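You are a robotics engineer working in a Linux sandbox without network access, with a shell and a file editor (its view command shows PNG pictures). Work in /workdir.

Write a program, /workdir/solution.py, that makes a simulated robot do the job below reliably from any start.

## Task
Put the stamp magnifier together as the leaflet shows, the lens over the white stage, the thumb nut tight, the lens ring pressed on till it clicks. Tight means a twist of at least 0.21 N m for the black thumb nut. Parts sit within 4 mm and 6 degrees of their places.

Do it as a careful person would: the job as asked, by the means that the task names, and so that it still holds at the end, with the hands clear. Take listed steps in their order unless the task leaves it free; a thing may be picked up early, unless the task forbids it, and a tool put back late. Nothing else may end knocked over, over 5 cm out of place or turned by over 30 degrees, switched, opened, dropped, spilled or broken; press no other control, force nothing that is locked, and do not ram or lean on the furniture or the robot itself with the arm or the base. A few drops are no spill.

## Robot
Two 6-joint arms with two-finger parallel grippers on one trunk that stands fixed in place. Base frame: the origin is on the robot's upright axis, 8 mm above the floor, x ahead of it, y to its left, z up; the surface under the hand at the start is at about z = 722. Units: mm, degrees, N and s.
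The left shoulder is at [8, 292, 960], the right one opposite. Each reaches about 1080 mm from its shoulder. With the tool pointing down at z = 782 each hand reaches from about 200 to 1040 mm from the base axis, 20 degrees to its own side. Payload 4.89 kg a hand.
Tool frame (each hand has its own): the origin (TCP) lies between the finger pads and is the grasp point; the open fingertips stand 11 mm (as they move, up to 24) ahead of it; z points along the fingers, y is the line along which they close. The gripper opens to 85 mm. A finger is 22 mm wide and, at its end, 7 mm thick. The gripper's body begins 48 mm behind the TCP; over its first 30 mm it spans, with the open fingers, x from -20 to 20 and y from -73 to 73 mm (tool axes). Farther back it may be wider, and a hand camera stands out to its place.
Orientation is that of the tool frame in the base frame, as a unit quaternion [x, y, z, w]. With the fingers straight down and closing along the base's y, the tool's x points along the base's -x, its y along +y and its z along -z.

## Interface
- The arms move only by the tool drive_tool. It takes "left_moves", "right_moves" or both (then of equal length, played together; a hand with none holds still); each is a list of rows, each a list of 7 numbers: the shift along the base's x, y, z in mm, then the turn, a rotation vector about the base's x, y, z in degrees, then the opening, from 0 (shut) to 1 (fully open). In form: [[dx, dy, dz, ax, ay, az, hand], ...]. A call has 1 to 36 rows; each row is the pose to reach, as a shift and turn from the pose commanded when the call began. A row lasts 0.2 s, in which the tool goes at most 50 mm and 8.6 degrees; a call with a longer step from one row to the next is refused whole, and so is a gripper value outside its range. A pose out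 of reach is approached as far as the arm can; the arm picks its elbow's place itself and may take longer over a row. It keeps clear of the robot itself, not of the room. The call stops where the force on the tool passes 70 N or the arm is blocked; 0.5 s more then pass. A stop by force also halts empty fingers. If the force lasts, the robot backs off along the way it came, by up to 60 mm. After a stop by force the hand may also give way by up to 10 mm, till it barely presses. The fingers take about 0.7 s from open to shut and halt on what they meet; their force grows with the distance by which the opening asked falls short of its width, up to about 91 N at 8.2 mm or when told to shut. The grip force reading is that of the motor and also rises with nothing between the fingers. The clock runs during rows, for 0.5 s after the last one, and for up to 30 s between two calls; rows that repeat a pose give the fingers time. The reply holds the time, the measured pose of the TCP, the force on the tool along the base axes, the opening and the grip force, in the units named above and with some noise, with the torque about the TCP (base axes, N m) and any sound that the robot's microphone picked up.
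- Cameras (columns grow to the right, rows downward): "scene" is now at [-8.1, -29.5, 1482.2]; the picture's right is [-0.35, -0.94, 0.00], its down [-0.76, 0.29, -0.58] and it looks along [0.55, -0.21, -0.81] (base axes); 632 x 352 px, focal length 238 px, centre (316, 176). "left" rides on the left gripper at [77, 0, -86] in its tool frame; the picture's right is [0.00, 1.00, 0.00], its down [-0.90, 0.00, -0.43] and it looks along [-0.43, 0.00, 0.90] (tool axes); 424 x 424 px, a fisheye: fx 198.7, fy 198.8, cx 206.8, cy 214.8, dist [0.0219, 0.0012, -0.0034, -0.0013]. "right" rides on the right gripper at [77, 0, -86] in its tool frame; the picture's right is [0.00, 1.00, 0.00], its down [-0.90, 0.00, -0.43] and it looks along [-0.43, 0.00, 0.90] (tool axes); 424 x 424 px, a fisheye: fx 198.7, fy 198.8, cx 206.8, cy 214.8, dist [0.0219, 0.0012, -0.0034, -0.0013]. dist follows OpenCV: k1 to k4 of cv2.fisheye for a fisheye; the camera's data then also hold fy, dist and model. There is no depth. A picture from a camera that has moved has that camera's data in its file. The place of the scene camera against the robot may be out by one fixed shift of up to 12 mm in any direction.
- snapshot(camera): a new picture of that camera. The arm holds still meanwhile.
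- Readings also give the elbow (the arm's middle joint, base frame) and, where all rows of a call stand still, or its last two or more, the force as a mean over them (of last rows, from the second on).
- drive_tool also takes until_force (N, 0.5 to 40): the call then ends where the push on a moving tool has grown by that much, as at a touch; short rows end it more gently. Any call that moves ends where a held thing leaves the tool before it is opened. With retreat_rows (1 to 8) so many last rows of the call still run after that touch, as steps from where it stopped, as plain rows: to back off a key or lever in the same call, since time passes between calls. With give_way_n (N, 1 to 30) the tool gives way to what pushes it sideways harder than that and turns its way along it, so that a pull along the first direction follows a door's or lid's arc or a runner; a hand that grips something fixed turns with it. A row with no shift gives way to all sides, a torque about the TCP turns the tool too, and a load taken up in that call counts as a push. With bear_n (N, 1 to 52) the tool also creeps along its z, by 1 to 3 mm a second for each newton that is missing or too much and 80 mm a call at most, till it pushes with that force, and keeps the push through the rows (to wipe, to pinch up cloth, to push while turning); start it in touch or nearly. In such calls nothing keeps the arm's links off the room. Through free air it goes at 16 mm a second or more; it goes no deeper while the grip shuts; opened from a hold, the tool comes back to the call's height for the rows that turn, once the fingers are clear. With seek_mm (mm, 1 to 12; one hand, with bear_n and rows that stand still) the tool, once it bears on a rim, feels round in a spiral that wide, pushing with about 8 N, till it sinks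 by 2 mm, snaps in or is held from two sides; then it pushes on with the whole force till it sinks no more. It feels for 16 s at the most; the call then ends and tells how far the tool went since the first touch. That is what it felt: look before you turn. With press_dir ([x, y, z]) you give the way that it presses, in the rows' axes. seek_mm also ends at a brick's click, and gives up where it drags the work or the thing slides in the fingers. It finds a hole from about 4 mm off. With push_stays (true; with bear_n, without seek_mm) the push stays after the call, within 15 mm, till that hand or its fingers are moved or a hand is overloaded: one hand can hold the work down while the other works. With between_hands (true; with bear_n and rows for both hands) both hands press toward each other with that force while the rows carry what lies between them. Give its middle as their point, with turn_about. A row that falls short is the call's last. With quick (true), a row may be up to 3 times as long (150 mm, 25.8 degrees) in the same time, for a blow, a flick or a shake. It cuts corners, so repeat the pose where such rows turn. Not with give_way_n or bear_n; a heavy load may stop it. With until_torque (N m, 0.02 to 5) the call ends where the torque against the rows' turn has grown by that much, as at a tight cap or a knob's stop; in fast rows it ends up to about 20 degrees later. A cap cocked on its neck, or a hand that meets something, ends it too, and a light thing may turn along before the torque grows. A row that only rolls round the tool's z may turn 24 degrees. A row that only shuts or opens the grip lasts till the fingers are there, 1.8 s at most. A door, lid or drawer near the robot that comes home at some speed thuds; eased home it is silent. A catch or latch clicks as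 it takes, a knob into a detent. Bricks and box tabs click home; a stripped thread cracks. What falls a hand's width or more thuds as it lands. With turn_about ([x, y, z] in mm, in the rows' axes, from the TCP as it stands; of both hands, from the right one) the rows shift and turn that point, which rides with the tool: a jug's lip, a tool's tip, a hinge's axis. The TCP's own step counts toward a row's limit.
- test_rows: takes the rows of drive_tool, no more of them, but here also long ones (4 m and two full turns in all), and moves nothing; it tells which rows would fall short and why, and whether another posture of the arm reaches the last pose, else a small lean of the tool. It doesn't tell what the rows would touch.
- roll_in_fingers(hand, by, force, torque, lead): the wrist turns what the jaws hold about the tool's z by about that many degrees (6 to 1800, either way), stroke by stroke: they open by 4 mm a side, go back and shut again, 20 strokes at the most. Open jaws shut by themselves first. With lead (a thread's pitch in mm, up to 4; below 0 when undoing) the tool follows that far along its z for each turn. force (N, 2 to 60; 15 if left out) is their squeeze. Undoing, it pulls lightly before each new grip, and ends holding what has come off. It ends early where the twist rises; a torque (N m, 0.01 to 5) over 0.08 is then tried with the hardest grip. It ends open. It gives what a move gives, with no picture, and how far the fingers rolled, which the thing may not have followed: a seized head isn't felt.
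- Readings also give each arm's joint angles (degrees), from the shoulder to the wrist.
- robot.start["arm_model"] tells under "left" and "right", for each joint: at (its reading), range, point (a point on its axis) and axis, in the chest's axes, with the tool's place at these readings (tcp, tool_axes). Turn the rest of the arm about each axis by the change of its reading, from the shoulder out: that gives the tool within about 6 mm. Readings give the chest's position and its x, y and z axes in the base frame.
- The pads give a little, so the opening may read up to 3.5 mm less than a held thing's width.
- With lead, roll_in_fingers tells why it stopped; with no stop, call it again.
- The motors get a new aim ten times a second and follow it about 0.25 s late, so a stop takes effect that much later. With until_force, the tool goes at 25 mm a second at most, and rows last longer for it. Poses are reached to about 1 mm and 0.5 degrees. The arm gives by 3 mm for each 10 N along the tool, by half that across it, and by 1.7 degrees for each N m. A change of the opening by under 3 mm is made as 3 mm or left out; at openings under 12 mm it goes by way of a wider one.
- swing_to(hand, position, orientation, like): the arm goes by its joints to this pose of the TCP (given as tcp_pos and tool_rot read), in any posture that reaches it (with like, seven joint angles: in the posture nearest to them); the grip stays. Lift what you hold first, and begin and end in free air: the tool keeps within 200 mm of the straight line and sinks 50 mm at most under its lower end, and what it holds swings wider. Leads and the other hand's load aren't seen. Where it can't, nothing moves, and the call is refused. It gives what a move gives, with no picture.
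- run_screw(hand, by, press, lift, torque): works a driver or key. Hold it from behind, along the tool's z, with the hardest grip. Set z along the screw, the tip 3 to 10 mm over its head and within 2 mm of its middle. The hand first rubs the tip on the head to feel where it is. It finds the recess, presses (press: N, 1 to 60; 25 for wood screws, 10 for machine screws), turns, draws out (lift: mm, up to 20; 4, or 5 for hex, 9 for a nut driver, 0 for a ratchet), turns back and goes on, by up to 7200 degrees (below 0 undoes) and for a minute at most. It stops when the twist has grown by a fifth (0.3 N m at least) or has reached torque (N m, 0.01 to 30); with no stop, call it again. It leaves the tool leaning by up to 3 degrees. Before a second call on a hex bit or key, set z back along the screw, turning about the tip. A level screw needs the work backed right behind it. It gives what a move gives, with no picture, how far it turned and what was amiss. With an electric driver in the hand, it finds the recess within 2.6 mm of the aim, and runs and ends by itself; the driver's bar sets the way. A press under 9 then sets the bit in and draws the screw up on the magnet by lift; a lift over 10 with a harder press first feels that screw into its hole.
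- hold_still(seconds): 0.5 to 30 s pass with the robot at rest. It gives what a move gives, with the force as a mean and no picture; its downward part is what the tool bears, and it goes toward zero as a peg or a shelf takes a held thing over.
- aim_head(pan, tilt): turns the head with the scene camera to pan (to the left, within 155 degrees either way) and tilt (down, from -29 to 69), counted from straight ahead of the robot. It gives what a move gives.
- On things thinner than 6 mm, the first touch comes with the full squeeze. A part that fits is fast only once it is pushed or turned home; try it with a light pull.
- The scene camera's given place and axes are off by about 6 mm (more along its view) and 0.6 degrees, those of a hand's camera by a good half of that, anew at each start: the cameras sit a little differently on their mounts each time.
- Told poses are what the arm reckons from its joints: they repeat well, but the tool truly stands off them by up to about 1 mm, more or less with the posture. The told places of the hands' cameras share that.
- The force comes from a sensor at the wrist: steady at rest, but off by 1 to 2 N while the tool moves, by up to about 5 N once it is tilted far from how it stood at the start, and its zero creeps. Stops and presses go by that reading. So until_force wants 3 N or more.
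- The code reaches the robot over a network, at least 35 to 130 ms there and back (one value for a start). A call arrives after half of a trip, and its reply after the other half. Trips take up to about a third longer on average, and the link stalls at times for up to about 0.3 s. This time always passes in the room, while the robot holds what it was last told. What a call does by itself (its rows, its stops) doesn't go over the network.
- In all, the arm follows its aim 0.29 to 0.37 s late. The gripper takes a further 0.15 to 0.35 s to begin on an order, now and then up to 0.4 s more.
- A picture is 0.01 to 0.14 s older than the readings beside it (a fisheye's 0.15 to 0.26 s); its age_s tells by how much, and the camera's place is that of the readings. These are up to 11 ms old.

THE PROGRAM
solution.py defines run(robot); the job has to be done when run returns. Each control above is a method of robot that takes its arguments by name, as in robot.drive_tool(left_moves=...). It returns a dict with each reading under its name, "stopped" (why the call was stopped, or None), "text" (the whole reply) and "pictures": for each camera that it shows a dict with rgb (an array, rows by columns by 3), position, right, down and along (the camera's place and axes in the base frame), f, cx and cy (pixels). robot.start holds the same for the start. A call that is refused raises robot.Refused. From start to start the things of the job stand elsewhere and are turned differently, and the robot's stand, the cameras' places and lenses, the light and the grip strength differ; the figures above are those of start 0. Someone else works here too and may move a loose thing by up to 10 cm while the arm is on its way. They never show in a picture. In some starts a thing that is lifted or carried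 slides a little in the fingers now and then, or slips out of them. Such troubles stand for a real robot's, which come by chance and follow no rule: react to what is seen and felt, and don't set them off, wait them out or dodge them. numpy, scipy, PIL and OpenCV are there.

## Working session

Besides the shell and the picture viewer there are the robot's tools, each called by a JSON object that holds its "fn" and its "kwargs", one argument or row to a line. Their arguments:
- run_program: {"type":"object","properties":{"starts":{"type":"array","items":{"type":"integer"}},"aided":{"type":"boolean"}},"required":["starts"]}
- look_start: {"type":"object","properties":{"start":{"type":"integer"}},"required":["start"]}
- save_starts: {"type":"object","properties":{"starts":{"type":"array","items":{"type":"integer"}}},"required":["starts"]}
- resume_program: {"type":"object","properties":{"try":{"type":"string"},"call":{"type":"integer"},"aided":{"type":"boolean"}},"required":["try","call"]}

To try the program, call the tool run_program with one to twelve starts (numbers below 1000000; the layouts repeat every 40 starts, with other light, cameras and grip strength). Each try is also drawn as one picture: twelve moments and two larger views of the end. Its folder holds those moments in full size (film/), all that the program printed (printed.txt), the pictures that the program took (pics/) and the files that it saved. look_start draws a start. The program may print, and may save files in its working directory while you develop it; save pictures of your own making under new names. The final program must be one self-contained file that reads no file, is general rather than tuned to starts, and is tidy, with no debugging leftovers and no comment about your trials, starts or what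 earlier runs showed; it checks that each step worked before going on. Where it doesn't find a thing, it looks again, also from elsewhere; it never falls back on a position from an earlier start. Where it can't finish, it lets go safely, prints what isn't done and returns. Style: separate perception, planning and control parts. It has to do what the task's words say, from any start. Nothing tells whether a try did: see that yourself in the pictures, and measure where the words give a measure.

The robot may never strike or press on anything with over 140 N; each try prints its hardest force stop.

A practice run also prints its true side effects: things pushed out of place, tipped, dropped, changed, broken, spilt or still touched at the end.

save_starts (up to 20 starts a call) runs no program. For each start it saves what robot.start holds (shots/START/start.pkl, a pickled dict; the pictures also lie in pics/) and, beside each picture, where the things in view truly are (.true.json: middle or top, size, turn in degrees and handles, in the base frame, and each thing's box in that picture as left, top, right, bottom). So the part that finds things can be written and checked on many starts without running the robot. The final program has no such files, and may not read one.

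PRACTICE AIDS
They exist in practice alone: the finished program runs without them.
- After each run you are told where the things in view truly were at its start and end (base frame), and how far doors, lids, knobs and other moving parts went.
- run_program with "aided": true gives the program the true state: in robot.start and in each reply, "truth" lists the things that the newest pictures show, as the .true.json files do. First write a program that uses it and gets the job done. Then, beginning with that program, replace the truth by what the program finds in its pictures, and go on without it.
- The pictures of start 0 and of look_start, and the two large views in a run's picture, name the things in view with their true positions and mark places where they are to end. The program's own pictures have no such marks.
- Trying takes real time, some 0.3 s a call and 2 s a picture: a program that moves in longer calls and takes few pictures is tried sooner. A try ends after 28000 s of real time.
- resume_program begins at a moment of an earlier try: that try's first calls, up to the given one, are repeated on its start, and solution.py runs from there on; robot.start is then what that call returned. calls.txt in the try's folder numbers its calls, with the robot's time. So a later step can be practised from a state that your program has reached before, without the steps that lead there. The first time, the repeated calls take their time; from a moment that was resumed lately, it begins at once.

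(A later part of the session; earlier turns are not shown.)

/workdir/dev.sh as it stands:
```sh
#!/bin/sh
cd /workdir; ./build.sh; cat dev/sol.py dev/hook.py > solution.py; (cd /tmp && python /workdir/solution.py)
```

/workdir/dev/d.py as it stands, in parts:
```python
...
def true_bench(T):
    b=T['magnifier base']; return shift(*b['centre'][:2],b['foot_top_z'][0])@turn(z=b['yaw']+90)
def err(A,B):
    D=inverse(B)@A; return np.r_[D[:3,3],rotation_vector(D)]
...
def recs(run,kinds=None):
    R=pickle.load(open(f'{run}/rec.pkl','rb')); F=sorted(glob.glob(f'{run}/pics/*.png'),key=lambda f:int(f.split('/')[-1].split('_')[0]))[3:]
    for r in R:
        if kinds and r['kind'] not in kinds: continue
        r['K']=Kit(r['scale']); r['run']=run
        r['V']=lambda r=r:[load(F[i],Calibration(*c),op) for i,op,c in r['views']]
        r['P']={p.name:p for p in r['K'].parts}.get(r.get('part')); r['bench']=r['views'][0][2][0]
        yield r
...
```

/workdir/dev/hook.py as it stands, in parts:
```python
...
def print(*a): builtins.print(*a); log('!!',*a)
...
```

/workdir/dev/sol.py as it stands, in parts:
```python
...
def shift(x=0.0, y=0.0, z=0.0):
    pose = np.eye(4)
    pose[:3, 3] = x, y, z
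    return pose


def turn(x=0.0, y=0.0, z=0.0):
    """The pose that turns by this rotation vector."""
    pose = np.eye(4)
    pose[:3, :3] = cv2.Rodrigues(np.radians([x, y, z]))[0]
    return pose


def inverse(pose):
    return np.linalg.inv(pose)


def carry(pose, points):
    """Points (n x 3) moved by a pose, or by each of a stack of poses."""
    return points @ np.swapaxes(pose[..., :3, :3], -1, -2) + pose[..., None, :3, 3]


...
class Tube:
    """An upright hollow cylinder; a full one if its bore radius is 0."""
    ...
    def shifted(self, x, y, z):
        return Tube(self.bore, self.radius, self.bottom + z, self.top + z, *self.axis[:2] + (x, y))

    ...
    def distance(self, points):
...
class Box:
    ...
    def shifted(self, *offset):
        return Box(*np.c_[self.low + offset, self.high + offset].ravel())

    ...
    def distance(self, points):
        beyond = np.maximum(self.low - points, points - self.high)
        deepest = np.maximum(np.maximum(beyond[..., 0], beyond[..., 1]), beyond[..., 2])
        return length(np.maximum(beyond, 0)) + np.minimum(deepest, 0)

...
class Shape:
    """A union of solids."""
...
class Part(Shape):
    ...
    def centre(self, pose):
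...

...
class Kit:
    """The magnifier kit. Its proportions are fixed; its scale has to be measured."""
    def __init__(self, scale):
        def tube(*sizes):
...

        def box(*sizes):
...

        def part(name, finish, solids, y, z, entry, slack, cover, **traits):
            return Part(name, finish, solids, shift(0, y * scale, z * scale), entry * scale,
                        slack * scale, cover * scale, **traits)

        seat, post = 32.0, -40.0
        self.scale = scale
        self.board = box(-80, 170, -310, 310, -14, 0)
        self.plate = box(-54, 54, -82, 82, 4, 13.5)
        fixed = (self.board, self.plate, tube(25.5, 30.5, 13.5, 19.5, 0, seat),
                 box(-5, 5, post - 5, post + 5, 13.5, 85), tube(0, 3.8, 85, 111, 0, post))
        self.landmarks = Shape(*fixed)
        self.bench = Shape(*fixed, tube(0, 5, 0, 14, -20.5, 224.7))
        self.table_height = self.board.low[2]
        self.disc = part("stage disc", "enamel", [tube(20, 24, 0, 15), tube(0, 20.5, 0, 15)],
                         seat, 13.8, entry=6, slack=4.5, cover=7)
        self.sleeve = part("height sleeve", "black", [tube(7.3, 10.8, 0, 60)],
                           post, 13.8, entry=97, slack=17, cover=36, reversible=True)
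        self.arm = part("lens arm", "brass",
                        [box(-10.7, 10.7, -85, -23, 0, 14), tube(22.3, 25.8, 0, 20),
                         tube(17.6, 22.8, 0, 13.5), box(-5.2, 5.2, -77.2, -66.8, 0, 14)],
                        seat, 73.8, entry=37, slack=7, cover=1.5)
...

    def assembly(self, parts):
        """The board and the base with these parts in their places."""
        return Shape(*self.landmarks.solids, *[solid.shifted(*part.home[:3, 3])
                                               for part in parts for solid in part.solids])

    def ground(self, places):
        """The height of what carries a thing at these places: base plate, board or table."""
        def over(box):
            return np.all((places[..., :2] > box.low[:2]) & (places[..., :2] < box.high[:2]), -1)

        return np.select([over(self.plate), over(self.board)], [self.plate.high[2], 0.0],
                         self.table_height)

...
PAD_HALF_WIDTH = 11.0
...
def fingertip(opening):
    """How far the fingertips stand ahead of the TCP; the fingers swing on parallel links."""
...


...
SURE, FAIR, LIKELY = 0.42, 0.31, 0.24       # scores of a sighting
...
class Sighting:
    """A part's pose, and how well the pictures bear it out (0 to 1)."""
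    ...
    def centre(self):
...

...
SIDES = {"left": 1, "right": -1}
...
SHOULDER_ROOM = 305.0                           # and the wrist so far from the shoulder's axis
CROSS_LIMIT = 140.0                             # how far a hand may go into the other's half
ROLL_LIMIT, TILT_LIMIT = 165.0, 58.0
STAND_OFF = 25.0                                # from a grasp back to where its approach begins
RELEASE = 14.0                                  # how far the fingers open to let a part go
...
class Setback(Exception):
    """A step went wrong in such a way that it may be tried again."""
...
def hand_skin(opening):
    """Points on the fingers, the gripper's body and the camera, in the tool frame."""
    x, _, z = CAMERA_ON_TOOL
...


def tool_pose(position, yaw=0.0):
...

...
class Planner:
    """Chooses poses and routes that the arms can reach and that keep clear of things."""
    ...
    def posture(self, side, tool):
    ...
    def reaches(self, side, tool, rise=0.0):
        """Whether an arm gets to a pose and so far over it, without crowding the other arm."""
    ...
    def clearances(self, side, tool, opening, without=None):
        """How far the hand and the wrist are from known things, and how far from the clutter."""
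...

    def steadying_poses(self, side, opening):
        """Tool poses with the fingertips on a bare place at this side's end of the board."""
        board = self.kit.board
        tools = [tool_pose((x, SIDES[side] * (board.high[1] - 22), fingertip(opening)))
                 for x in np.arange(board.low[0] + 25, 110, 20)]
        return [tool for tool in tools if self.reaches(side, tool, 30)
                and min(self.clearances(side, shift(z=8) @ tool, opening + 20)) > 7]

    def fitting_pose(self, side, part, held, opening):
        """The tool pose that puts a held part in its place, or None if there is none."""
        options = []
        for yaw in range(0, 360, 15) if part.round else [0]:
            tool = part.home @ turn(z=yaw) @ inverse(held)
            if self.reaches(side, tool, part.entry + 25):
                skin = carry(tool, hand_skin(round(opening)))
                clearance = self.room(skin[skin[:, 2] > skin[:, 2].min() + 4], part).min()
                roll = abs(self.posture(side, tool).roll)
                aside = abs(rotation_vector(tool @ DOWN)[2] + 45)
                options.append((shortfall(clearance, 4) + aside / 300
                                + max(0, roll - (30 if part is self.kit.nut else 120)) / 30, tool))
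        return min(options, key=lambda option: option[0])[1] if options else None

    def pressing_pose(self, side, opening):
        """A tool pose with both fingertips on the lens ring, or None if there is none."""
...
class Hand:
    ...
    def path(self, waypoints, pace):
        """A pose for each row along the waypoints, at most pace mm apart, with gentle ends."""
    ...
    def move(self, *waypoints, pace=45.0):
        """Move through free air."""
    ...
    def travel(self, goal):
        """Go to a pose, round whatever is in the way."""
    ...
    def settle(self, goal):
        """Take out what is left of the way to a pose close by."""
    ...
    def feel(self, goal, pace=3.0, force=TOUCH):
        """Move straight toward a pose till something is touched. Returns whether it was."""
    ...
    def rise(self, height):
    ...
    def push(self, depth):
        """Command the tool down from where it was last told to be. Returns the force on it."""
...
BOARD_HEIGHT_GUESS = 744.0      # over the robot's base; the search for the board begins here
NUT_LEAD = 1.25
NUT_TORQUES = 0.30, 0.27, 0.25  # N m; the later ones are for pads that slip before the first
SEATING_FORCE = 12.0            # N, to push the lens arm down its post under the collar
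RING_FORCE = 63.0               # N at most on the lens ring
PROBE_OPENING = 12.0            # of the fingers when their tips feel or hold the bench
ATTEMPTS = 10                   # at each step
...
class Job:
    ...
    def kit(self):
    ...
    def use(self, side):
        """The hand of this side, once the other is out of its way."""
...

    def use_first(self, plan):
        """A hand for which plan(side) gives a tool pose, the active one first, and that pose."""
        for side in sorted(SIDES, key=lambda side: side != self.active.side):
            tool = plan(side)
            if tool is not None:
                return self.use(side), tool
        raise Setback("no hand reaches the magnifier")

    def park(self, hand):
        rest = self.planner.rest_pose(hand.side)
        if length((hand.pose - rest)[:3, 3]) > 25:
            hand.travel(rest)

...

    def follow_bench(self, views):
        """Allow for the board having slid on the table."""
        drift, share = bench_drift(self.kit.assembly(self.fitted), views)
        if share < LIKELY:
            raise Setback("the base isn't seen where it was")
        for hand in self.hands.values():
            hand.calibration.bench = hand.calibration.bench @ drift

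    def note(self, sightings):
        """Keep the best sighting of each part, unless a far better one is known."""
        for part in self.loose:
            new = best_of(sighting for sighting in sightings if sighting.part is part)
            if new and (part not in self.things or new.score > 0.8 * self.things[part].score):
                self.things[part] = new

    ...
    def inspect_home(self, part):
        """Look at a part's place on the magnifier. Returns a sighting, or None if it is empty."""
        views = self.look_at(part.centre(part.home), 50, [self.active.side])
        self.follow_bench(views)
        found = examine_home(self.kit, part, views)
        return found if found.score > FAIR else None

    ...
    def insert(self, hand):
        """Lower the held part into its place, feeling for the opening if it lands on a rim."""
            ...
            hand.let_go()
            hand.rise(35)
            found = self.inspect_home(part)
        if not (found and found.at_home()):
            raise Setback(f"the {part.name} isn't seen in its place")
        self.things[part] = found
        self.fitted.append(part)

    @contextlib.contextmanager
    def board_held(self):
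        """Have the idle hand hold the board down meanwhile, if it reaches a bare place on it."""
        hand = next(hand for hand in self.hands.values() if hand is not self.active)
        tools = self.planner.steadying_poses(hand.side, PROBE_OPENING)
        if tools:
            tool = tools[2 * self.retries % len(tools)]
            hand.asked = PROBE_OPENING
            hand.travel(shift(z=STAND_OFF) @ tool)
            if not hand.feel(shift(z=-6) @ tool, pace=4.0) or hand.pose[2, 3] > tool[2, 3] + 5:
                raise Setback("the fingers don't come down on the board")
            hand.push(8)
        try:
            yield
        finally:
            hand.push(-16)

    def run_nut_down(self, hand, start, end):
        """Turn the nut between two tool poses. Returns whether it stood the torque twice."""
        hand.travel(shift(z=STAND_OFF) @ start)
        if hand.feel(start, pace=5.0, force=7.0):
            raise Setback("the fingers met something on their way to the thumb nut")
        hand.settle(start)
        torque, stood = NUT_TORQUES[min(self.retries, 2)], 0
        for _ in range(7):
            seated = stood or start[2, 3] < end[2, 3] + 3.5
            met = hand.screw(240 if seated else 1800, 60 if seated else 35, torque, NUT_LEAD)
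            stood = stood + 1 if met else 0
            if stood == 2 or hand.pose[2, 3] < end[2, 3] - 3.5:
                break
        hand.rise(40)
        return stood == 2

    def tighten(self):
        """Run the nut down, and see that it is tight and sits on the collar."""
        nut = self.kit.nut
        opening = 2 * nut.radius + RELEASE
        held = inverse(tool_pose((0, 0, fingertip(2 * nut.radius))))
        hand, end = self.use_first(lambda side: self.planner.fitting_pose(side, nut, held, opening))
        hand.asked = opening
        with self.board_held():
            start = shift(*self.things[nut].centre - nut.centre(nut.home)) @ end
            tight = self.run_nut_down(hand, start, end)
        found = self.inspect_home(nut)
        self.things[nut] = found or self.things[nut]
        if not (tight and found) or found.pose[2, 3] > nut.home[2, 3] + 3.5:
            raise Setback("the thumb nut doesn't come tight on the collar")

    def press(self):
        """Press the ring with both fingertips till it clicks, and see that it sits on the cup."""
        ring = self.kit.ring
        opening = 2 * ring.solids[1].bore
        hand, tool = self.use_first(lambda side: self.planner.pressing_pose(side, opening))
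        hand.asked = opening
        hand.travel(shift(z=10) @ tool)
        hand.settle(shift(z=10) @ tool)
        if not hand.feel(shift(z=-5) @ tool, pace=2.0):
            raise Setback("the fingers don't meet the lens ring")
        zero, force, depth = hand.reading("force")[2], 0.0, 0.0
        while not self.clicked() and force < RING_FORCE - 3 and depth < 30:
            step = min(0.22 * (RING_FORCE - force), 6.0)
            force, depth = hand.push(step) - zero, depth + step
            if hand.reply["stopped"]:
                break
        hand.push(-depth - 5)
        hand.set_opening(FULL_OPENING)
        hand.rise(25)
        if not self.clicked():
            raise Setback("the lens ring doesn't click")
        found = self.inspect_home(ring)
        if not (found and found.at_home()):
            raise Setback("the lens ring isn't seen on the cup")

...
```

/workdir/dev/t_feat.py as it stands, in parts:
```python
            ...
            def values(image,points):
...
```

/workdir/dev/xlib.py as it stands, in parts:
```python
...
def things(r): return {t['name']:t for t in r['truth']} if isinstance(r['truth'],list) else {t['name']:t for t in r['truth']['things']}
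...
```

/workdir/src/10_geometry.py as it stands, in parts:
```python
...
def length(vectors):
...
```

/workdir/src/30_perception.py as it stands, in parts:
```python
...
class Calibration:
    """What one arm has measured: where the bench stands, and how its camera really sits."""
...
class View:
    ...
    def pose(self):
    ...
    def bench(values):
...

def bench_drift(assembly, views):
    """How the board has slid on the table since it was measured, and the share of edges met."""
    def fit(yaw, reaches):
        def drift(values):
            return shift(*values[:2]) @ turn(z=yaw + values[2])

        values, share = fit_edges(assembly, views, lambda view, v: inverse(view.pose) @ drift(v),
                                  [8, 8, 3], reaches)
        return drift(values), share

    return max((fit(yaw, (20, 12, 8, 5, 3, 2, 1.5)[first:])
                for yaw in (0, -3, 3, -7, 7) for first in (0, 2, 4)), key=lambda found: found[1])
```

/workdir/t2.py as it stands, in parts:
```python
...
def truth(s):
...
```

```bash
cd /workdir && cat dev/ed.py; cat > /tmp/e.py <<'E'
import sys; sys.path.insert(0,'dev')
import re
def sub(f,a,b):
    s=open(f).read(); assert s.count(a)==1,(f,a,s.count(a)); open(f,'w').write(s.replace(a,b))
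def between(f,a,b,new):
    s=open(f).read(); i=s.index(a); j=s.index(b,i); open(f,'w').write(s[:i]+new+s[j:])
M,P,PL,J='src/20_models.py','src/30_perception.py','src/40_planning.py','src/60_job.py'
between(M,'    def assembly(','    def ground(','''    def assembly(self, parts):
        """The base with these parts in their places."""
        return Shape(*self.base, *[solid.shifted(*part.home[:3, 3])
                                   for part in parts for solid in part.solids])

''')
between(M,'        fixed = (self.board','        self.table_height','''        self.base = (self.plate, tube(25.5, 30.5, 13.5, 19.5, 0, seat),
                     box(-5, 5, post - 5, post + 5, 13.5, 85), tube(0, 3.8, 85, 111, 0, post))
        self.landmarks = Shape(self.board, *self.base)
        self.bench = Shape(self.board, *self.base, tube(0, 5, 0, 14, -20.5, 224.7))
''')
sub(P,'def bench_drift(assembly, views):\n    """How the board has slid on the table since it was measured, and the share of edges met."""',
 'def base_drift(assembly, views):\n    """How the base has slid since it was last measured, and the share of its edges that was met."""')
between(PL,'    def steadying_poses(','    def fitting_pose(','''    def steadying_poses(self, side, opening, rolling):
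        """Slanted tool poses with the fingertips on a corner of the base plate.

        They keep clear of the other hand, which rolls about its axis in the given pose.
        """
        sign, tools = SIDES[side], []
        swept = Tube(0, SWEEP_RADIUS, rolling[2, 3] + 35, 900, *rolling[:2, 3])
        for lean, yaw, end in itertools.product((50, 40), (90, 115, 65), (-1, 1)):
            corner = (self.kit.plate.high - [16, 13, 0]) * [end, sign, 1]
            tool = (shift(*corner) @ turn(z=sign * yaw) @ turn(y=lean)
                    @ tool_pose((-PAD_HALF_WIDTH, 0, fingertip(opening))))
            way = shift(z=10) @ tool, tool @ shift(z=-3 * STAND_OFF)
            if all(self.reaches(side, pose, 30) and min(self.clearances(side, pose, opening)) > 5
                   and swept.distance(carry(pose, hand_skin(opening))).min() > 15 for pose in way):
                tools.append(tool)
        return tools

''')
sub(PL,'CROSS_LIMIT = 140.0 ','SWEEP_RADIUS = 100.0                            # of a hand with its camera as it rolls\nCROSS_LIMIT = 140.0 ')
between(J,'    def use_first(','    def park(','''    def use_first(self, plan, preferred):
        """A hand for which plan(side) gives a tool pose, the preferred one first, and that pose."""
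        for side in sorted(SIDES, key=lambda side: side != preferred):
            tool = plan(side)
            if tool is not None:
                return self.use(side), tool
        raise Setback("no hand reaches the magnifier")

''')
between(J,'    def follow_bench(','    def note(','''    def follow_base(self, views):
        """Keep the bench frame on the base, which stands loose and may have slid."""
        drift, share = base_drift(self.kit.assembly(self.fitted), views)
        if share < LIKELY:
            raise Setback("the base isn't seen where it was")
        for hand in self.hands.values():
            hand.calibration.bench = hand.calibration.bench @ drift
        for thing in self.things.values():
            if self.kit.ground(thing.centre) <= 0:
                thing.pose = inverse(drift) @ thing.pose

''')
sub(J,'self.follow_bench(views)','self.follow_base(views)')
between(J,'    @contextlib.contextmanager','        torque, stood =','''    @contextlib.contextmanager
    def base_held(self):
        """Have the idle hand hold the base down meanwhile, if it reaches a corner of it."""
        hand = next(hand for hand in self.hands.values() if hand is not self.active)
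        tools = self.planner.steadying_poses(hand.side, PROBE_OPENING, self.active.pose)
        if not tools:
            yield
            return
        tool = tools[self.retries % len(tools)]
        before = tool @ shift(z=-3 * STAND_OFF)
        hand.asked = PROBE_OPENING
        hand.travel(before)
        try:
            hand.move(shift(z=10) @ tool, pace=15.0)
            if not hand.feel(shift(z=-6) @ tool) or hand.pose[2, 3] > tool[2, 3] + 5:
                raise Setback("the fingers don't come down on the base")
            hand.push(4)
            yield
        finally:
            hand.push(-14)
            hand.move(before, pace=15.0)

    def run_nut_down(self, hand, start, end):
        """Turn the nut between two tool poses. Returns whether it stood the torque twice."""
''')
between(J,'        hand.rise(40)\n        return stood','        found = self.inspect_home(nut)','''        return stood == 2

    def tighten(self):
        """Run the nut down, and see that it is tight and sits on the collar."""
        nut = self.kit.nut
        opening = 2 * nut.radius + RELEASE
        held = inverse(tool_pose((0, 0, fingertip(2 * nut.radius))))
        hand, end = self.use_first(lambda side: self.planner.fitting_pose(side, nut, held, opening),
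                                   POST_SIDE)
        start = shift(*self.things[nut].centre - nut.centre(nut.home)) @ end
        hand.asked = opening
        hand.travel(shift(z=STAND_OFF) @ start)
        if hand.feel(start, pace=5.0, force=7.0):
            raise Setback("the fingers met something on their way to the thumb nut")
        hand.settle(start)
        with self.base_held():
            tight = self.run_nut_down(hand, start, end)
        hand.rise(40)
''')
sub(J,'self.use_first(lambda side: self.planner.pressing_pose(side, opening))','self.use_first(lambda side: self.planner.pressing_pose(side, opening),\n                                    self.active.side)')
sub(J,'NUT_LEAD = 1.25\n','POST_SIDE = "right"             # of the base; that hand leaves the other room to hold the base\nNUT_LEAD = 1.25\n')
sub(J,'when their tips feel or hold the bench','when their tips feel or hold the base')
E
python3 /tmp/e.py && ./dev.sh && awk 'length>100' dev/sol.py; cat > /tmp/q.py <<'E'
import sys; sys.path.insert(0,'/workdir/dev')
from d import *
for s in range(40):
    T=truth(s)
    if 'magnifier base' not in T: print(s,'no base'); continue
    B=true_bench(T); K=Kit(0.96); P=Planner(K,{k:Calibration(B,np.eye(4)) for k in SIDES})
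    for p in K.parts[:5]: P.things[p]=Sighting(p,p.home,1)
    nut=K.nut; held=inverse(tool_pose((0,0,fingertip(2*nut.radius))))
    e=P.fitting_pose('right',nut,held,2*nut.radius+RELEASE)
    if e is None: print(s,'right cannot'); continue
    t=P.steadying_poses('left',12.0,shift(z=7)@e)
    print(s,B[:2,3].round(),len(t),t and (t[0][:3,3].round(),t[0][:3,2].round(2),round(P.posture('left',t[0]).roll)))
E
OMP_NUM_THREADS=1 python3 /tmp/q.py
```

```text
def sub(f,a,b):
    s=open(f).read(); assert a in s,(f,a); open(f,'w').write(s.replace(a,b))
def between(f,a,b,new):
    s=open(f).read(); i=s.index(a); j=s.index(b,i) if b else len(s); open(f,'w').write(s[:i]+new+s[j:])
0 [ 496. -111.] 0 []
1 [795.  61.] 0 []
2 [646. -72.] 0 []
3 no base
4 [718.  -1.] 0 []
5 [ 738. -107.] 0 []
6 [693. -78.] 0 []
7 [673.  33.] 0 []
8 [733.   0.] 0 []
9 [556. 119.] 0 []
10 [ 746. -116.] 0 []
11 [829.  28.] 0 []
12 [732. -81.] 0 []
13 [661. -84.] 0 []
14 [584. 166.] 0 []
15 [677. -14.] 0 []
16 [661. -25.] 0 []
17 [637.  10.] 0 []
18 [564.  17.] 0 []
19 [ 560. -104.] 0 []
20 [617.   0.] 0 []
21 [645. 129.] 0 []
22 [646.   6.] 0 []
23 [663. -24.] 0 []
24 [709.   0.] 0 []
25 [577. -60.] 0 []
26 [565.  84.] 0 []
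27 [581.  -4.] 0 []
28 no base
29 [571. 160.] 0 []
30 [571.  30.] 0 []
31 [576. 191.] 0 []
32 [561. -36.] 0 []
33 [616. 281.] 0 []
34 [590. 174.] 0 []
35 [568. -27.] 0 []
36 no base
37 [ 608. -153.] 0 []
38 [704. -43.] 0 []
39 [686. -39.] 0 []Traceback (most recent call last):
  File "/workdir/solution.py", line 1943, in <module>
    _wrap(None,'bench_drift',lambda r,*a:_S.update(drift=f'drift {r[0][:2,3]} {rotation_vector(r[0])[2]:.1f} {r[1]:.2f}'))
    ~~~~~^^^^^^^^^^^^^^^^^^^^^^^^^^^^^^^^^^^^^^^^^^^^^^^^^^^^^^^^^^^^^^^^^^^^^^^^^^^^^^^^^^^^^^^^^^^^^^^^^^^^^^^^^^^^^^^^^
  File "/workdir/solution.py", line 1923, in _wrap
    g=getattr(o,name) if o else globals()[name]
                                ~~~~~~~~~^^^^^^
KeyError: 'bench_drift'
```

```bash
cd /workdir && cat > /tmp/q2.py <<'E'
import sys; sys.path.insert(0,'/workdir/dev')
from d import *
for run in sys.argv[1:]:
    out=[]
    for r in recs('runs/'+run,['home']):
        K=r['K']; V=r['V'](); t=time.time()
        d,sh=base_drift(K.assembly(K.parts[:r['fitted']]),V)
        e=err(r['bench']@d,true_bench(r['truth']))
        out.append(f"{r['part'][-4:]} {e[0]:.1f},{e[1]:.1f},{e[5]:.1f}|{sh:.2f}")
    print(run,' ; '.join(out),round(time.time()-t,1),flush=True)
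E
export OMP_NUM_THREADS=1 OPENBLAS_NUM_THREADS=1; (python3 /tmp/q2.py 023_start32 023_start26 020_start18 023_start21 023_start0 023_start39 023_start27 > /tmp/a.txt &  python3 /tmp/q2.py 020_start6 023_start31 023_start38 023_start28 023_start30 023_start35 023_start36 > /tmp/b.txt; wait); cat /tmp/a.txt /tmp/b.txt
```

```text
023_start32 disc -0.2,-0.1,0.1|0.52 ; eeve -0.0,0.1,-0.0|0.53 ;  arm -0.0,-0.0,0.3|0.38 ; llar 0.2,-0.3,0.2|0.58 ;  nut -0.2,-0.9,-0.1|0.54 ;  nut -0.3,-0.6,-0.3|0.59 ; lens -0.5,-0.7,-0.4|0.46 ; ring -0.4,-0.4,-0.6|0.43 ; ring -0.5,-0.4,-0.1|0.52 1.0
023_start26 disc 0.3,0.1,-0.4|0.54 ; eeve 0.0,0.3,-0.0|0.54 ;  arm 0.1,0.4,-0.3|0.43 ; llar 0.0,0.6,-0.4|0.62 ;  nut -0.1,0.5,-0.4|0.56 ;  nut -0.4,0.1,0.4|0.54 ; lens -0.3,-0.0,0.6|0.48 ; ring -0.3,-0.1,0.7|0.42 ; ring -0.1,0.2,0.3|0.50 1.0
020_start18 disc 0.1,0.1,0.3|0.52 ; eeve -0.1,0.1,0.5|0.53 ;  arm -0.0,0.0,0.7|0.45 ; llar 0.1,0.0,0.5|0.58 ;  nut 0.4,0.2,0.4|0.58 ;  nut 0.5,-0.3,0.1|0.62 ;  nut 0.3,-0.1,-0.3|0.56 ; lens 0.4,-0.4,-0.4|0.50 ; ring 0.3,-0.3,-0.5|0.45 ; ring 0.4,-0.3,-0.5|0.52 1.1
023_start21 disc 0.4,0.2,-0.2|0.56 ; eeve 0.6,0.1,-0.6|0.55 ;  arm 0.6,0.5,0.1|0.40 ; llar 0.8,0.0,-0.3|0.64 ;  nut 0.7,-0.2,-0.1|0.53 ;  nut 1.0,-0.4,0.1|0.60 ;  nut 0.9,-0.5,0.1|0.60 ; lens 0.6,-0.5,-0.1|0.52 ; ring 0.9,-0.6,-0.0|0.47 ; ring 1.1,-0.6,-0.1|0.55 1.1
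023_start0 disc 0.1,0.0,-0.1|0.60 ; eeve 0.5,-0.4,-0.2|0.50 ;  arm 0.5,-0.4,-0.2|0.41 ; llar 0.4,-0.1,-0.1|0.66 ;  nut 0.7,-0.3,-0.1|0.60 ;  nut 0.1,0.1,-0.5|0.57 ; lens -0.3,-0.2,-0.5|0.52 ; ring -0.3,-0.1,-0.7|0.47 ; ring -0.3,0.1,-0.5|0.54 1.1
023_start39 disc 0.4,0.2,-0.5|0.54 ; eeve 0.4,0.5,-0.5|0.61 ; eeve 0.2,0.6,-0.6|0.53 ;  arm 0.7,-0.0,-0.6|0.45 ; llar 1.4,0.4,-0.6|0.65 ;  nut 1.3,0.6,-0.6|0.61 ;  nut 1.0,0.0,0.3|0.66 ; lens 0.9,0.3,0.2|0.53 ; ring 1.0,0.1,0.2|0.48 ; ring 1.0,0.2,0.0|0.55 1.1
023_start27 disc -0.3,-0.4,-0.2|0.41 ; eeve -0.4,0.5,0.1|0.38 ;  arm -0.6,0.3,0.1|0.30 ; llar -0.6,-0.3,-0.2|0.60 ;  nut -0.4,-0.0,-0.2|0.54 ;  nut 0.2,-0.1,-0.3|0.49 ;  nut -0.1,0.1,0.3|0.62 ; lens -0.1,0.2,0.4|0.49 ; ring -0.2,0.2,0.4|0.45 ; ring 0.1,0.4,0.0|0.51 1.1
020_start6 disc 0.0,0.3,0.3|0.57 ; eeve 0.1,0.1,0.2|0.54 ;  arm -0.2,-0.2,0.2|0.58 ;  arm -0.2,-0.0,0.4|0.45 ; llar -0.3,-0.1,0.3|0.67 ;  nut -0.4,-0.3,0.2|0.61 ;  nut -0.5,0.6,-0.5|0.59 ;  nut -1.3,-0.2,0.4|0.60 ; lens -1.2,-0.5,0.4|0.53 ; ring -1.3,-0.5,0.5|0.47 ; ring -1.2,-0.2,0.6|0.53 1.1
023_start31 disc 1.0,0.1,-0.3|0.47 ; eeve 1.3,0.2,-0.5|0.46 ;  arm 1.2,1.0,-0.0|0.35 ; llar 0.8,-0.3,0.2|0.65 ;  nut 0.5,-0.1,0.4|0.51 ;  nut 0.2,0.9,-0.5|0.59 ; lens 0.2,0.7,-0.7|0.52 ; ring 0.0,0.6,-0.6|0.46 ; ring 0.4,-0.1,-0.8|0.52 1.1
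023_start38 disc 0.5,0.4,0.0|0.51 ; eeve 0.3,0.4,0.3|0.54 ;  arm 0.5,0.1,0.3|0.45 ; llar 0.5,0.4,0.3|0.62 ;  nut 0.0,0.1,0.0|0.54 ;  nut 0.5,0.1,-0.0|0.53 ; lens 0.5,0.0,-0.1|0.47 ; ring 0.5,0.3,-0.1|0.42 ; ring 0.8,0.1,-0.3|0.49 1.1
023_start28 disc -0.1,-0.7,0.2|0.47 ; eeve 0.1,-0.8,0.0|0.45 ;  arm -0.1,-0.9,0.1|0.40 ; llar 0.1,-0.5,0.2|0.57 ;  nut 0.1,-0.8,-0.1|0.50 ;  nut 0.6,-0.3,-0.2|0.49 ; lens 0.5,-1.0,-0.4|0.46 ; ring 0.5,-0.8,-0.5|0.39 ; ring -0.3,-0.6,-0.5|0.49 1.1
023_start30 disc 0.1,0.1,-0.1|0.54 ; eeve -0.1,0.7,-0.4|0.54 ; eeve -0.0,1.1,-0.5|0.52 ;  arm 0.1,0.4,-0.0|0.40 ; llar 0.5,0.4,-0.2|0.62 ;  nut 0.1,0.6,-0.2|0.49 ;  nut -0.0,0.6,-0.4|0.57 ; lens -0.1,0.3,-0.4|0.50 ; ring -0.2,0.2,-0.4|0.45 ; ring 0.4,0.3,-0.7|0.53 1.1
023_start35 disc -0.2,-0.1,-0.5|0.59 ; eeve -0.3,0.3,-0.3|0.58 ;  arm -0.4,0.1,-0.3|0.42 ; llar -0.3,0.1,-0.2|0.60 ;  nut -0.5,-0.2,-0.5|0.59 ;  nut -0.6,-0.3,0.5|0.58 ; lens -1.2,-0.8,0.4|0.52 ; ring -1.0,-0.6,0.5|0.46 ; ring -0.8,-0.7,0.4|0.54 1.1
023_start36 disc 0.6,0.2,-0.3|0.49 ; eeve 0.7,0.0,0.2|0.48 ;  arm 0.5,0.2,-0.1|0.37 ; llar 0.6,-0.0,-0.2|0.60 ;  nut 0.4,-0.0,-0.2|0.55 ;  nut 0.1,0.3,0.4|0.60 ; lens -0.1,-0.2,0.5|0.49 ; ring 0.1,-0.1,0.2|0.44 ; ring -0.0,0.1,0.2|0.51 1.0
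```

```bash
cd /workdir && sed -i "s/'bench_drift'/'base_drift'/" dev/hook.py && ./dev.sh; cat > /tmp/q3.py <<'E'
import sys; sys.path.insert(0,'/workdir/dev')
from d import *
T=truth(20);B=true_bench(T); K=Kit(0.96); P=Planner(K,{k:Calibration(B,np.eye(4)) for k in SIDES})
for p in K.parts[:5]: P.things[p]=Sighting(p,p.home,1)
nut=K.nut; held=inverse(tool_pose((0,0,fingertip(2*nut.radius))))
rolling=shift(z=7)@P.fitting_pose('right',nut,held,2*nut.radius+RELEASE); print(rolling[:3,3])
sign=1;side='left';opening=12.0
swept = Tube(0, SWEEP_RADIUS, rolling[2, 3] + 35, 900, *rolling[:2, 3])
prof=lambda p:np.c_[length(p[:,:2]),p[:,2]]
for lean, yaw, end in itertools.product((58,50, 40), (90, 115, 65), (-1, 1)):
    corner = (K.plate.high - [16, 13, 0]) * [end, sign, 1]
    tool = (shift(*corner) @ turn(z=sign * yaw) @ turn(y=lean)@ tool_pose((-PAD_HALF_WIDTH, 0, fingertip(opening))))
    way = shift(z=10) @ tool, tool @ shift(z=-3 * STAND_OFF)
    print(lean,yaw,end,tool[:3,3],[(P.reaches(side,p,30),np.round(P.clearances(side,p,opening)).tolist(),round(swept.distance(carry(p,hand_skin(opening))).min()),round(length(prof(carry(inverse(rolling)@p,hand_skin(12)))[:,None]-prof(hand_skin(40))).min())) for p in way])
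import copy
for r in recs('runs/023_start27',['home']):
    K=r['K']; o=[]
    for dx,dy in((60,0),(0,60),(-40,-40),(20,20)):
        V=r['V']()
        for v in V: v.calibration.bench=v.calibration.bench@shift(dx,dy)
        d,sh=base_drift(K.assembly(K.parts[:r['fitted']]),V); o.append((d[:2,3].round().tolist(),round(sh,2)))
    print(r['part'],o)
E
OMP_NUM_THREADS=1 python3 /tmp/q3.py | sed 's/np.True_/T/g;s/np.False_/F/g;s/np.float64//g'
```

```text
[  0.   -38.4  122.62]
58 90 -1 [-35.84  81.13  35.56] [(True, [10.0, 14.0], 30, 46), (True, [53.0, 19.0], 94, 98)]
58 90 1 [35.84 81.13 35.56] [(True, [10.0, 3.0], 30, 46), (True, [53.0, -8.0], 94, 98)]
58 115 -1 [-42.35  79.68  35.56] [(True, [10.0, 71.0], 35, 49), (True, [53.0, 103.0], 98, 102)]
58 115 1 [29.33 79.68 35.56] [(True, [9.0, 27.0], 19, 38), (True, [51.0, 32.0], 78, 82)]
58 65 -1 [-29.33  79.68  35.56] [(True, [9.0, 38.0], 19, 38), (True, [51.0, 42.0], 78, 82)]
58 65 1 [42.35 79.68 35.56] [(True, [10.0, 39.0], 35, 49), (True, [53.0, 17.0], 98, 102)]
50 90 -1 [-35.84  77.83  37.48] [(True, [10.0, 30.0], 11, 32), (True, [57.0, 39.0], 68, 72)]
50 90 1 [35.84 77.83 37.48] [(True, [10.0, 26.0], 11, 32), (True, [57.0, 25.0], 68, 72)]
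50 115 -1 [-40.96  76.7   37.48] [(True, [10.0, 75.0], 15, 34), (True, [61.0, 92.0], 72, 77)]
50 115 1 [30.72 76.7  37.48] [(True, [4.0, 42.0], 3, 25), (True, [44.0, 31.0], 54, 58)]
50 65 -1 [-30.72  76.7   37.48] [(True, [4.0, 62.0], 3, 25), (True, [44.0, 71.0], 54, 58)]
50 65 1 [40.96 76.7  37.48] [(True, [10.0, 54.0], 15, 34), (True, [61.0, 30.0], 72, 77)]
40 90 -1 [-35.84  73.39  39.21] [(True, [10.0, 64.0], -6, 13), (True, [45.0, 76.0], 34, 39)]
40 90 1 [35.84 73.39 39.21] [(True, [10.0, 64.0], -6, 13), (True, [45.0, 72.0], 34, 39)]
40 115 -1 [-39.08  72.67  39.21] [(True, [10.0, 86.0], -6, 15), (True, [54.0, 98.0], 38, 43)]
40 115 1 [32.6  72.67 39.21] [(True, [-1.0, 67.0], -11, 6), (True, [34.0, 61.0], 23, 28)]
40 65 -1 [-32.6   72.67  39.21] [(True, [-1.0, 94.0], -11, 6), (True, [34.0, 108.0], 23, 28)]
40 65 1 [39.08 72.67 39.21] [(True, [10.0, 67.0], -6, 15), (True, [54.0, 51.0], 38, 43)]
stage disc [([12.0, -4.0], (0.09)), ([0.0, -6.0], (0.1)), ([9.0, 0.0], (0.07)), ([1.0, -9.0], (0.08))]
height sleeve [([-1.0, 1.0], (0.08)), ([3.0, -6.0], (0.09)), ([5.0, 1.0], (0.06)), ([-10.0, -10.0], (0.11))]
lens arm [([-3.0, 4.0], (0.08)), ([-0.0, -7.0], (0.09)), ([16.0, 4.0], (0.09)), ([2.0, -14.0], (0.1))]
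steel collar [([8.0, -2.0], (0.09)), ([-0.0, -4.0], (0.1)), ([3.0, -2.0], (0.06)), ([-5.0, -11.0], (0.15))]
black thumb nut [([-3.0, -0.0], (0.09)), ([0.0, -0.0], (0.1)), ([6.0, 5.0], (0.08)), ([-11.0, -20.0], (0.19))]
black thumb nut [([-3.0, 0.0], (0.09)), ([0.0, -1.0], (0.09)), ([0.0, 1.0], (0.06)), ([-11.0, -20.0], (0.18))]
black thumb nut [([4.0, 1.0], (0.09)), ([0.0, -2.0], (0.09)), ([13.0, 2.0], (0.06)), ([-3.0, -11.0], (0.11))]
magnifier lens [([7.0, -1.0], (0.07)), ([0.0, 7.0], (0.1)), ([16.0, -3.0], (0.08)), ([-7.0, -13.0], (0.14))]
lens ring [([1.0, 1.0], (0.08)), ([0.0, 3.0], (0.1)), ([16.0, -3.0], (0.08)), ([-6.0, -8.0], (0.1))]
lens ring [([-0.0, 1.0], (0.07)), ([-0.0, -6.0], (0.09)), ([14.0, -4.0], (0.08)), ([-8.0, -9.0], (0.11))]
```

```bash
cd /workdir && cat > /tmp/e.py <<'E'
import sys; sys.path.insert(0,'dev')
from ed import *
PL='src/40_planning.py'
sub(PL,'for lean, yaw, end in itertools.product((50, 40), (90, 115, 65), (-1, 1)):','for splay, end in itertools.product((25, 0), (-1, 1)):')
sub(PL,'turn(z=sign * yaw) @ turn(y=lean)\n','turn(z=sign * (90 - end * splay)) @ turn(y=55)\n')
E
python3 /tmp/e.py; sed -i 's/^RESUME_N=.*/RESUME_N=5/' dev/hook.py; ./dev.sh; OMP_NUM_THREADS=1 python3 /tmp/q.py | sed 's/array//g' | cut -c1-100 | awk 'NR%3==1 || !/ 4 \(/'; for r in 023_start26 020_start18 023_start32; do grep -E "home mb nut" runs/$r/log.txt | head -1 | cut -c1-60; done; sed -n 150,158p runs/023_start26/calls.txt | cut -c1-100
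```

```text
0 [ 496. -111.] 3 (([-42.,  79.,  36.]), ([ 0.35, -0.74, -0.57]), 143)
1 [795.  61.] 3 (([-42.,  79.,  36.]), ([ 0.35, -0.74, -0.57]), 104)
3 no base
4 [718.  -1.] 2 (([-42.,  79.,  36.]), ([ 0.35, -0.74, -0.57]), 149)
5 [ 738. -107.] 2 (([-42.,  79.,  36.]), ([ 0.35, -0.74, -0.57]), 159)
6 [693. -78.] 3 (([-42.,  79.,  36.]), ([ 0.35, -0.74, -0.57]), 119)
8 [733.   0.] 3 (([-42.,  79.,  36.]), ([ 0.35, -0.74, -0.57]), 111)
9 [556. 119.] 4 (([-42.,  79.,  36.]), ([ 0.35, -0.74, -0.57]), 116)
10 [ 746. -116.] 1 (([42., 79., 36.]), ([-0.35, -0.74, -0.57]), 87)
11 [829.  28.] 3 (([-42.,  79.,  36.]), ([ 0.35, -0.74, -0.57]), 111)
12 [732. -81.] 3 (([-42.,  79.,  36.]), ([ 0.35, -0.74, -0.57]), 126)
15 [677. -14.] 4 (([-42.,  79.,  36.]), ([ 0.35, -0.74, -0.57]), 115)
18 [564.  17.] 4 (([-42.,  79.,  36.]), ([ 0.35, -0.74, -0.57]), 133)
19 [ 560. -104.] 2 (([-42.,  79.,  36.]), ([ 0.35, -0.74, -0.57]), 147)
20 [617.   0.] 3 (([-42.,  79.,  36.]), ([ 0.35, -0.74, -0.57]), 138)
21 [645. 129.] 4 (([-42.,  79.,  36.]), ([ 0.35, -0.74, -0.57]), 116)
23 [663. -24.] 2 (([-42.,  79.,  36.]), ([ 0.35, -0.74, -0.57]), 145)
24 [709.   0.] 2 (([-42.,  79.,  36.]), ([ 0.35, -0.74, -0.57]), 146)
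25 [577. -60.] 3 (([-42.,  79.,  36.]), ([ 0.35, -0.74, -0.57]), 143)
27 [581.  -4.] 3 (([-42.,  79.,  36.]), ([ 0.35, -0.74, -0.57]), 139)
28 no base
30 [571.  30.] 4 (([-42.,  79.,  36.]), ([ 0.35, -0.74, -0.57]), 127)
31 [576. 191.] 3 (([42., 79., 36.]), ([-0.35, -0.74, -0.57]), 44)
32 [561. -36.] 3 (([-42.,  79.,  36.]), ([ 0.35, -0.74, -0.57]), 143)
33 [616. 281.] 4 (([-42.,  79.,  36.]), ([ 0.35, -0.74, -0.57]), 100)
35 [568. -27.] 3 (([-42.,  79.,  36.]), ([ 0.35, -0.74, -0.57]), 143)
36 no base
37 [ 608. -153.] 3 (([-42.,  79.,  36.]), ([ 0.35, -0.74, -0.57]), 138)
38 [704. -43.] 2 (([-42.,  79.,  36.]), ([ 0.35, -0.74, -0.57]), 154)
39 [686. -39.] 2 (([-42.,  79.,  36.]), ([ 0.35, -0.74, -0.57]), 152)
#154 301s home mb nut [ 0.5 -0.   8.9] t1 sc 0.54 err [0.1 0
#188 363s home mb nut [ 0.3  0.3 10.3] t0 sc 0.58 err [0.3 0
#145 279s home mb nut [0.  0.1 8. ] t1 sc 0.66 err [ 0.2 -0.
150 292.9 s drive_tool
151 296.7 s drive_tool
152 296.8 s snapshot
153 300.6 s drive_tool
154 300.6 s snapshot
155 305.4 s drive_tool
156 307.8 s drive_tool
157 309.5 s drive_tool
158 310.9 s drive_tool
```

{"fn": "resume_program", "kwargs": {
  "try": "023_start26",
  "call": 154,
  "aided": true
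}}

```text
start 26: the program ran to its end; ended at 747 s after 118 calls; force stops 0; side effects: none; picture: runs/024_start26/film.png
truly, at the start (base frame, mm): stage disc middle [608.0, 370.0, 751.0], turned 93.0 degrees; height sleeve middle [560.0, 255.0, 773.0], turned 61.0 degrees; lens arm middle [677.0, 241.0, 753.0], turned 50.0 degrees; steel collar middle [534.0, -85.0, 748.0], turned 34.0 degrees; magnifier lens middle [681.0, -12.0, 751.0], turned -176.0 degrees; black thumb nut middle [513.0, -144.0, 751.0], turned -168.0 degrees; lens ring middle [687.0, -154.0, 752.0], turned 35.0 degrees; sleeve heat sealer bar middle [874.0, 438.0, 826.0], turned to -0.0 degrees (shut 0.0, open 24.0); library seal press lever middle [557.0, 659.0, 863.0], turned to -0.0 degrees (shut 0.0, open 26.0); sleeve heat sealer middle [863.0, 437.0, 768.0], turned -88.0 degrees; magnifier base middle [565.0, 84.0, 798.0], turned -88.0 degrees; library seal press seal die middle [584.0, 660.0, 789.0], slid to -0.0 (shut 0.0, open 16.0); magnifier board middle [609.0, 85.0, 744.0], turned -88.0 degrees; picture postcard middle [1007.0, 521.0, 1039.0], turned -88.0 degrees; library seal press middle [584.0, 660.0, 780.0], turned -88.0 degrees; coin counting bank zero key middle [794.0, 720.0, 810.0], slid to -0.0 (shut 0.0, open 3.0)
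truly, at the end (base frame, mm): stage disc middle [563.0, 115.0, 765.0], turned 47.0 degrees; height sleeve middle [565.0, 45.0, 787.0], turned 16.0 degrees; lens arm middle [564.0, 87.0, 825.0], turned -89.0 degrees; steel collar middle [564.0, 45.0, 832.0], turned -12.0 degrees; magnifier lens middle [564.0, 115.0, 835.0], turned 139.0 degrees; black thumb nut middle [565.0, 45.0, 844.0], turned 14.0 degrees; lens ring middle [564.0, 115.0, 836.0], turned -10.0 degrees; library seal press lever middle [557.0, 659.0, 863.0], turned to -0.0 degrees (shut 0.0, open 26.0); numbering press knob middle [609.0, -490.0, 805.0], turned to -0.0 degrees (shut 0.0, open 18.0); library seal press seal die middle [584.0, 660.0, 789.0], slid to -0.0 (shut 0.0, open 16.0); library seal press middle [584.0, 660.0, 780.0], turned -88.0 degrees; numbering press middle [612.0, -490.0, 773.0], turned -88.0 degrees; postage printer print key middle [869.0, -273.0, 860.0], slid to -0.0 (shut 0.0, open 3.0); sleeve heat sealer bar middle [874.0, 438.0, 826.0], turned to -0.0 degrees (shut 0.0, open 24.0); postage printer middle [882.0, -273.0, 793.0], turned -88.0 degrees; sleeve heat sealer middle [863.0, 437.0, 768.0], turned -88.0 degrees
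truly, parts that move: sleeve heat sealer bar turns from 0 (shut) to 24 (open) degrees: -0 at the start, -0 to -0 on the way, -0 at the end; library seal press lever turns from 0 (shut) to 26 (open) degrees: -0 at the start, -0 to -0 on the way, -0 at the end; library seal press seal die slides from 0 (shut) to 16 (open) mm: -0 at the start, -0 to -0 on the way, -0 at the end; coin counting bank zero key slides from 0 (shut) to 3 (open) mm: -0 at the start, -0 to -0 on the way, -0 at the end; numbering press knob turns from 0 (shut) to 18 (open) degrees: -0 at the start, -0 to -0 on the way, -0 at the end; postage printer print key slides from 0 (shut) to 3 (open) mm: -0 at the start, -0 to -0 on the way, -0 at the end; desk right top drawer slides from 0 (shut) to 360 (open) mm: 57.2 at the start, 57.2 to 57.2 on the way, 57.2 at the end; hole punch lever turns from 0 (shut) to 20 (open) degrees: -0 at the start, -0 to -0 on the way, -0 at the end
The magnifier is assembled: the nut is tight and the ring has clicked.
```

```bash
cd /workdir && ./L 024_start26 | cut -c1-170 | sed -n 1,40p; ls runs/024_start26/film; grep -n "roll_in" runs/024_start26/calls.txt
```

```text
#18 feel True [-41.5 0.1 42.7] [-0.3 -0.1 0.9] [5. -1. 0.] 11.5
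#20 feel True [-41.4 -0.1 42.6] [-0.3 0. 1. ] [3. -1. 2.] 11.5
#36 feel True [-42.1 0.2 39. ] [0.2 0.3 2.2] [-2. 1. 3.] 12.0
#38 feel True [-41.6 0.3 38.9] [0.2 0. 1.8] [-1. 3. 2.] 12.0
#43 home mb nut [0.2 0.2 8.3] t2 sc 0.54 err [0.2 0.7 0.9] T0 True drift [0. -0.2] 0.3 0.52
#48 feel True [-42.6 79.9 36.9] [-0.9 2.7 3.1] [-2. 10. -5.] 11.5
#49 push 14.4 [-42.6 80.1 36.7] [-1.1 2.8 14.4] [-20. 15. -5.] 11.5
#50 >> roll_in_fingers right None ['fingers rolled: 1020.0', 'strokes: 7'] [1.2, -0.7, 1.5] 39.6
#51 >> roll_in_fingers right None ['fingers rolled: 900.0', 'strokes: 6'] [1.3, 0.1, 1.0] 40.8
#52 >> roll_in_fingers right the twist at the wrist rose to the torque asked for ['fingers rolled: 405.0', 'strokes: 5'] [1.2, -1.1, 0.9] 40.8
#52 screw True [-1.4 -39.2 120.9] [1.2 -1.1 0.9] [14. 19. 1.] 40.8
#53 >> roll_in_fingers right the twist at the wrist rose to the torque asked for ['fingers rolled: 0.0', 'strokes: 2'] [0.8, -1.4, 0.8] 40.8
#53 screw True [-1.6 -39.6 121.6] [0.8 -1.4 0.8] [19. 13. 0.] 40.8
#54 push 2.1 [-42.6 79.7 47.1] [-1.3 1.9 2.1] [1. 9. 0.] 11.5
#61 home mb nut [-0.6 -0.1 1.7] t1 sc 0.48 err [-0.8 0.3 1.3] T0 True drift [-0.8 -0. ] -0.7 0.56
#65 inspect right r lens [115.4 -97.6 6.8] t0 sc 0.63 err [0.2 1. -0.5] T0
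#72 closed 42.9 42.7 20.7 [-0.1 0.4 -0.4] 0.0
#75 hold r lens t0 sc 0.47 err [-0.3 0.6 -0.5] T0 seen [-0.2 0.4 1.1] 6.2
#77 feel True [0.4 0.1 0.6] [1.2 -0.6 1.6]
#83 home r lens [0.6 -0. 1.7] t2 sc 0.50 err [0.2 0.4 1.5] T1 True drift [0.1 -0.2] 0.1 0.48
#87 inspect right s ring [118.3 -240. 8.3] t0 sc 0.49 err [0.2 0.6 -0. ] T0
#92 closed 57.5 56.4 21.0 [0.1 0. 0.6] 0.0
#95 hold s ring t0 sc 0.45 err [0.4 -0.6 0.2] T1 seen [-0.6 0.4 -0. ] -3.0
#97 feel True [0.2 0.1 0.4] [0.8 -0.8 2.7]
#103 home s ring [0.3 0.7 1.7] t2 sc 0.53 err [-0.2 0.8 1.5] T1 True drift [-0.1 -0.3] 0.1 0.42
#106 feel True [0.1 31. 125.1] [1.4 -1.2 2.3] [12. 20. 0.] 35.5
#107 push 13.1 [0.4 31.1 124.8] [0.3 -2. 13.1] [0. 29. 0.] 36.0
#108 push 23.4 [0.5 31.1 124. ] [-1.7 -4.6 23.4] [-3. 45. -2.] 40.1
#109 push 34.0 [0.7 31.5 124.4] [-2. -6. 34.] [-9. 48. -3.] 35.3
#110 >> drive_tool right None ['heard: snap'] [-4.4, -8.1, 45.8] 34.3
#110 push 45.8 [0.7 30.9 123.4] [-4.4 -8.1 45.8] [-10. 66. -2.] 34.3
#111 >> drive_tool right stopped in row 7 (right hand): the held thing left the tool; the commanded pose is now the measured one [] [2.1, -0.5, 2.0] 35.
#111 push 2.0 [-0.2 31. 124. ] [2.1 -0.5 2. ] [6. 22. -3.] 35.5
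#117 home s ring [0.4 0.4 1. ] t2 sc 0.54 err [0.1 0.9 1.8] T1 True drift [0.2 0.3] -0.2 0.49
#117 !! The magnifier is assembled: the nut is tight and the ring has clicked.
#118 cpu 68
00_0s.png
01_28s.png
02_57s.png
03_84s.png
04_115s.png
05_149s.png
06_189s.png
07_239s.png
08_301s.png
09_354s.png
10_611s.png
11_747s.png
204:204 492.4 s roll_in_fingers
205:205 559.2 s roll_in_fingers
206:206 610.8 s roll_in_fingers
207:207 624.4 s roll_in_fingers
```

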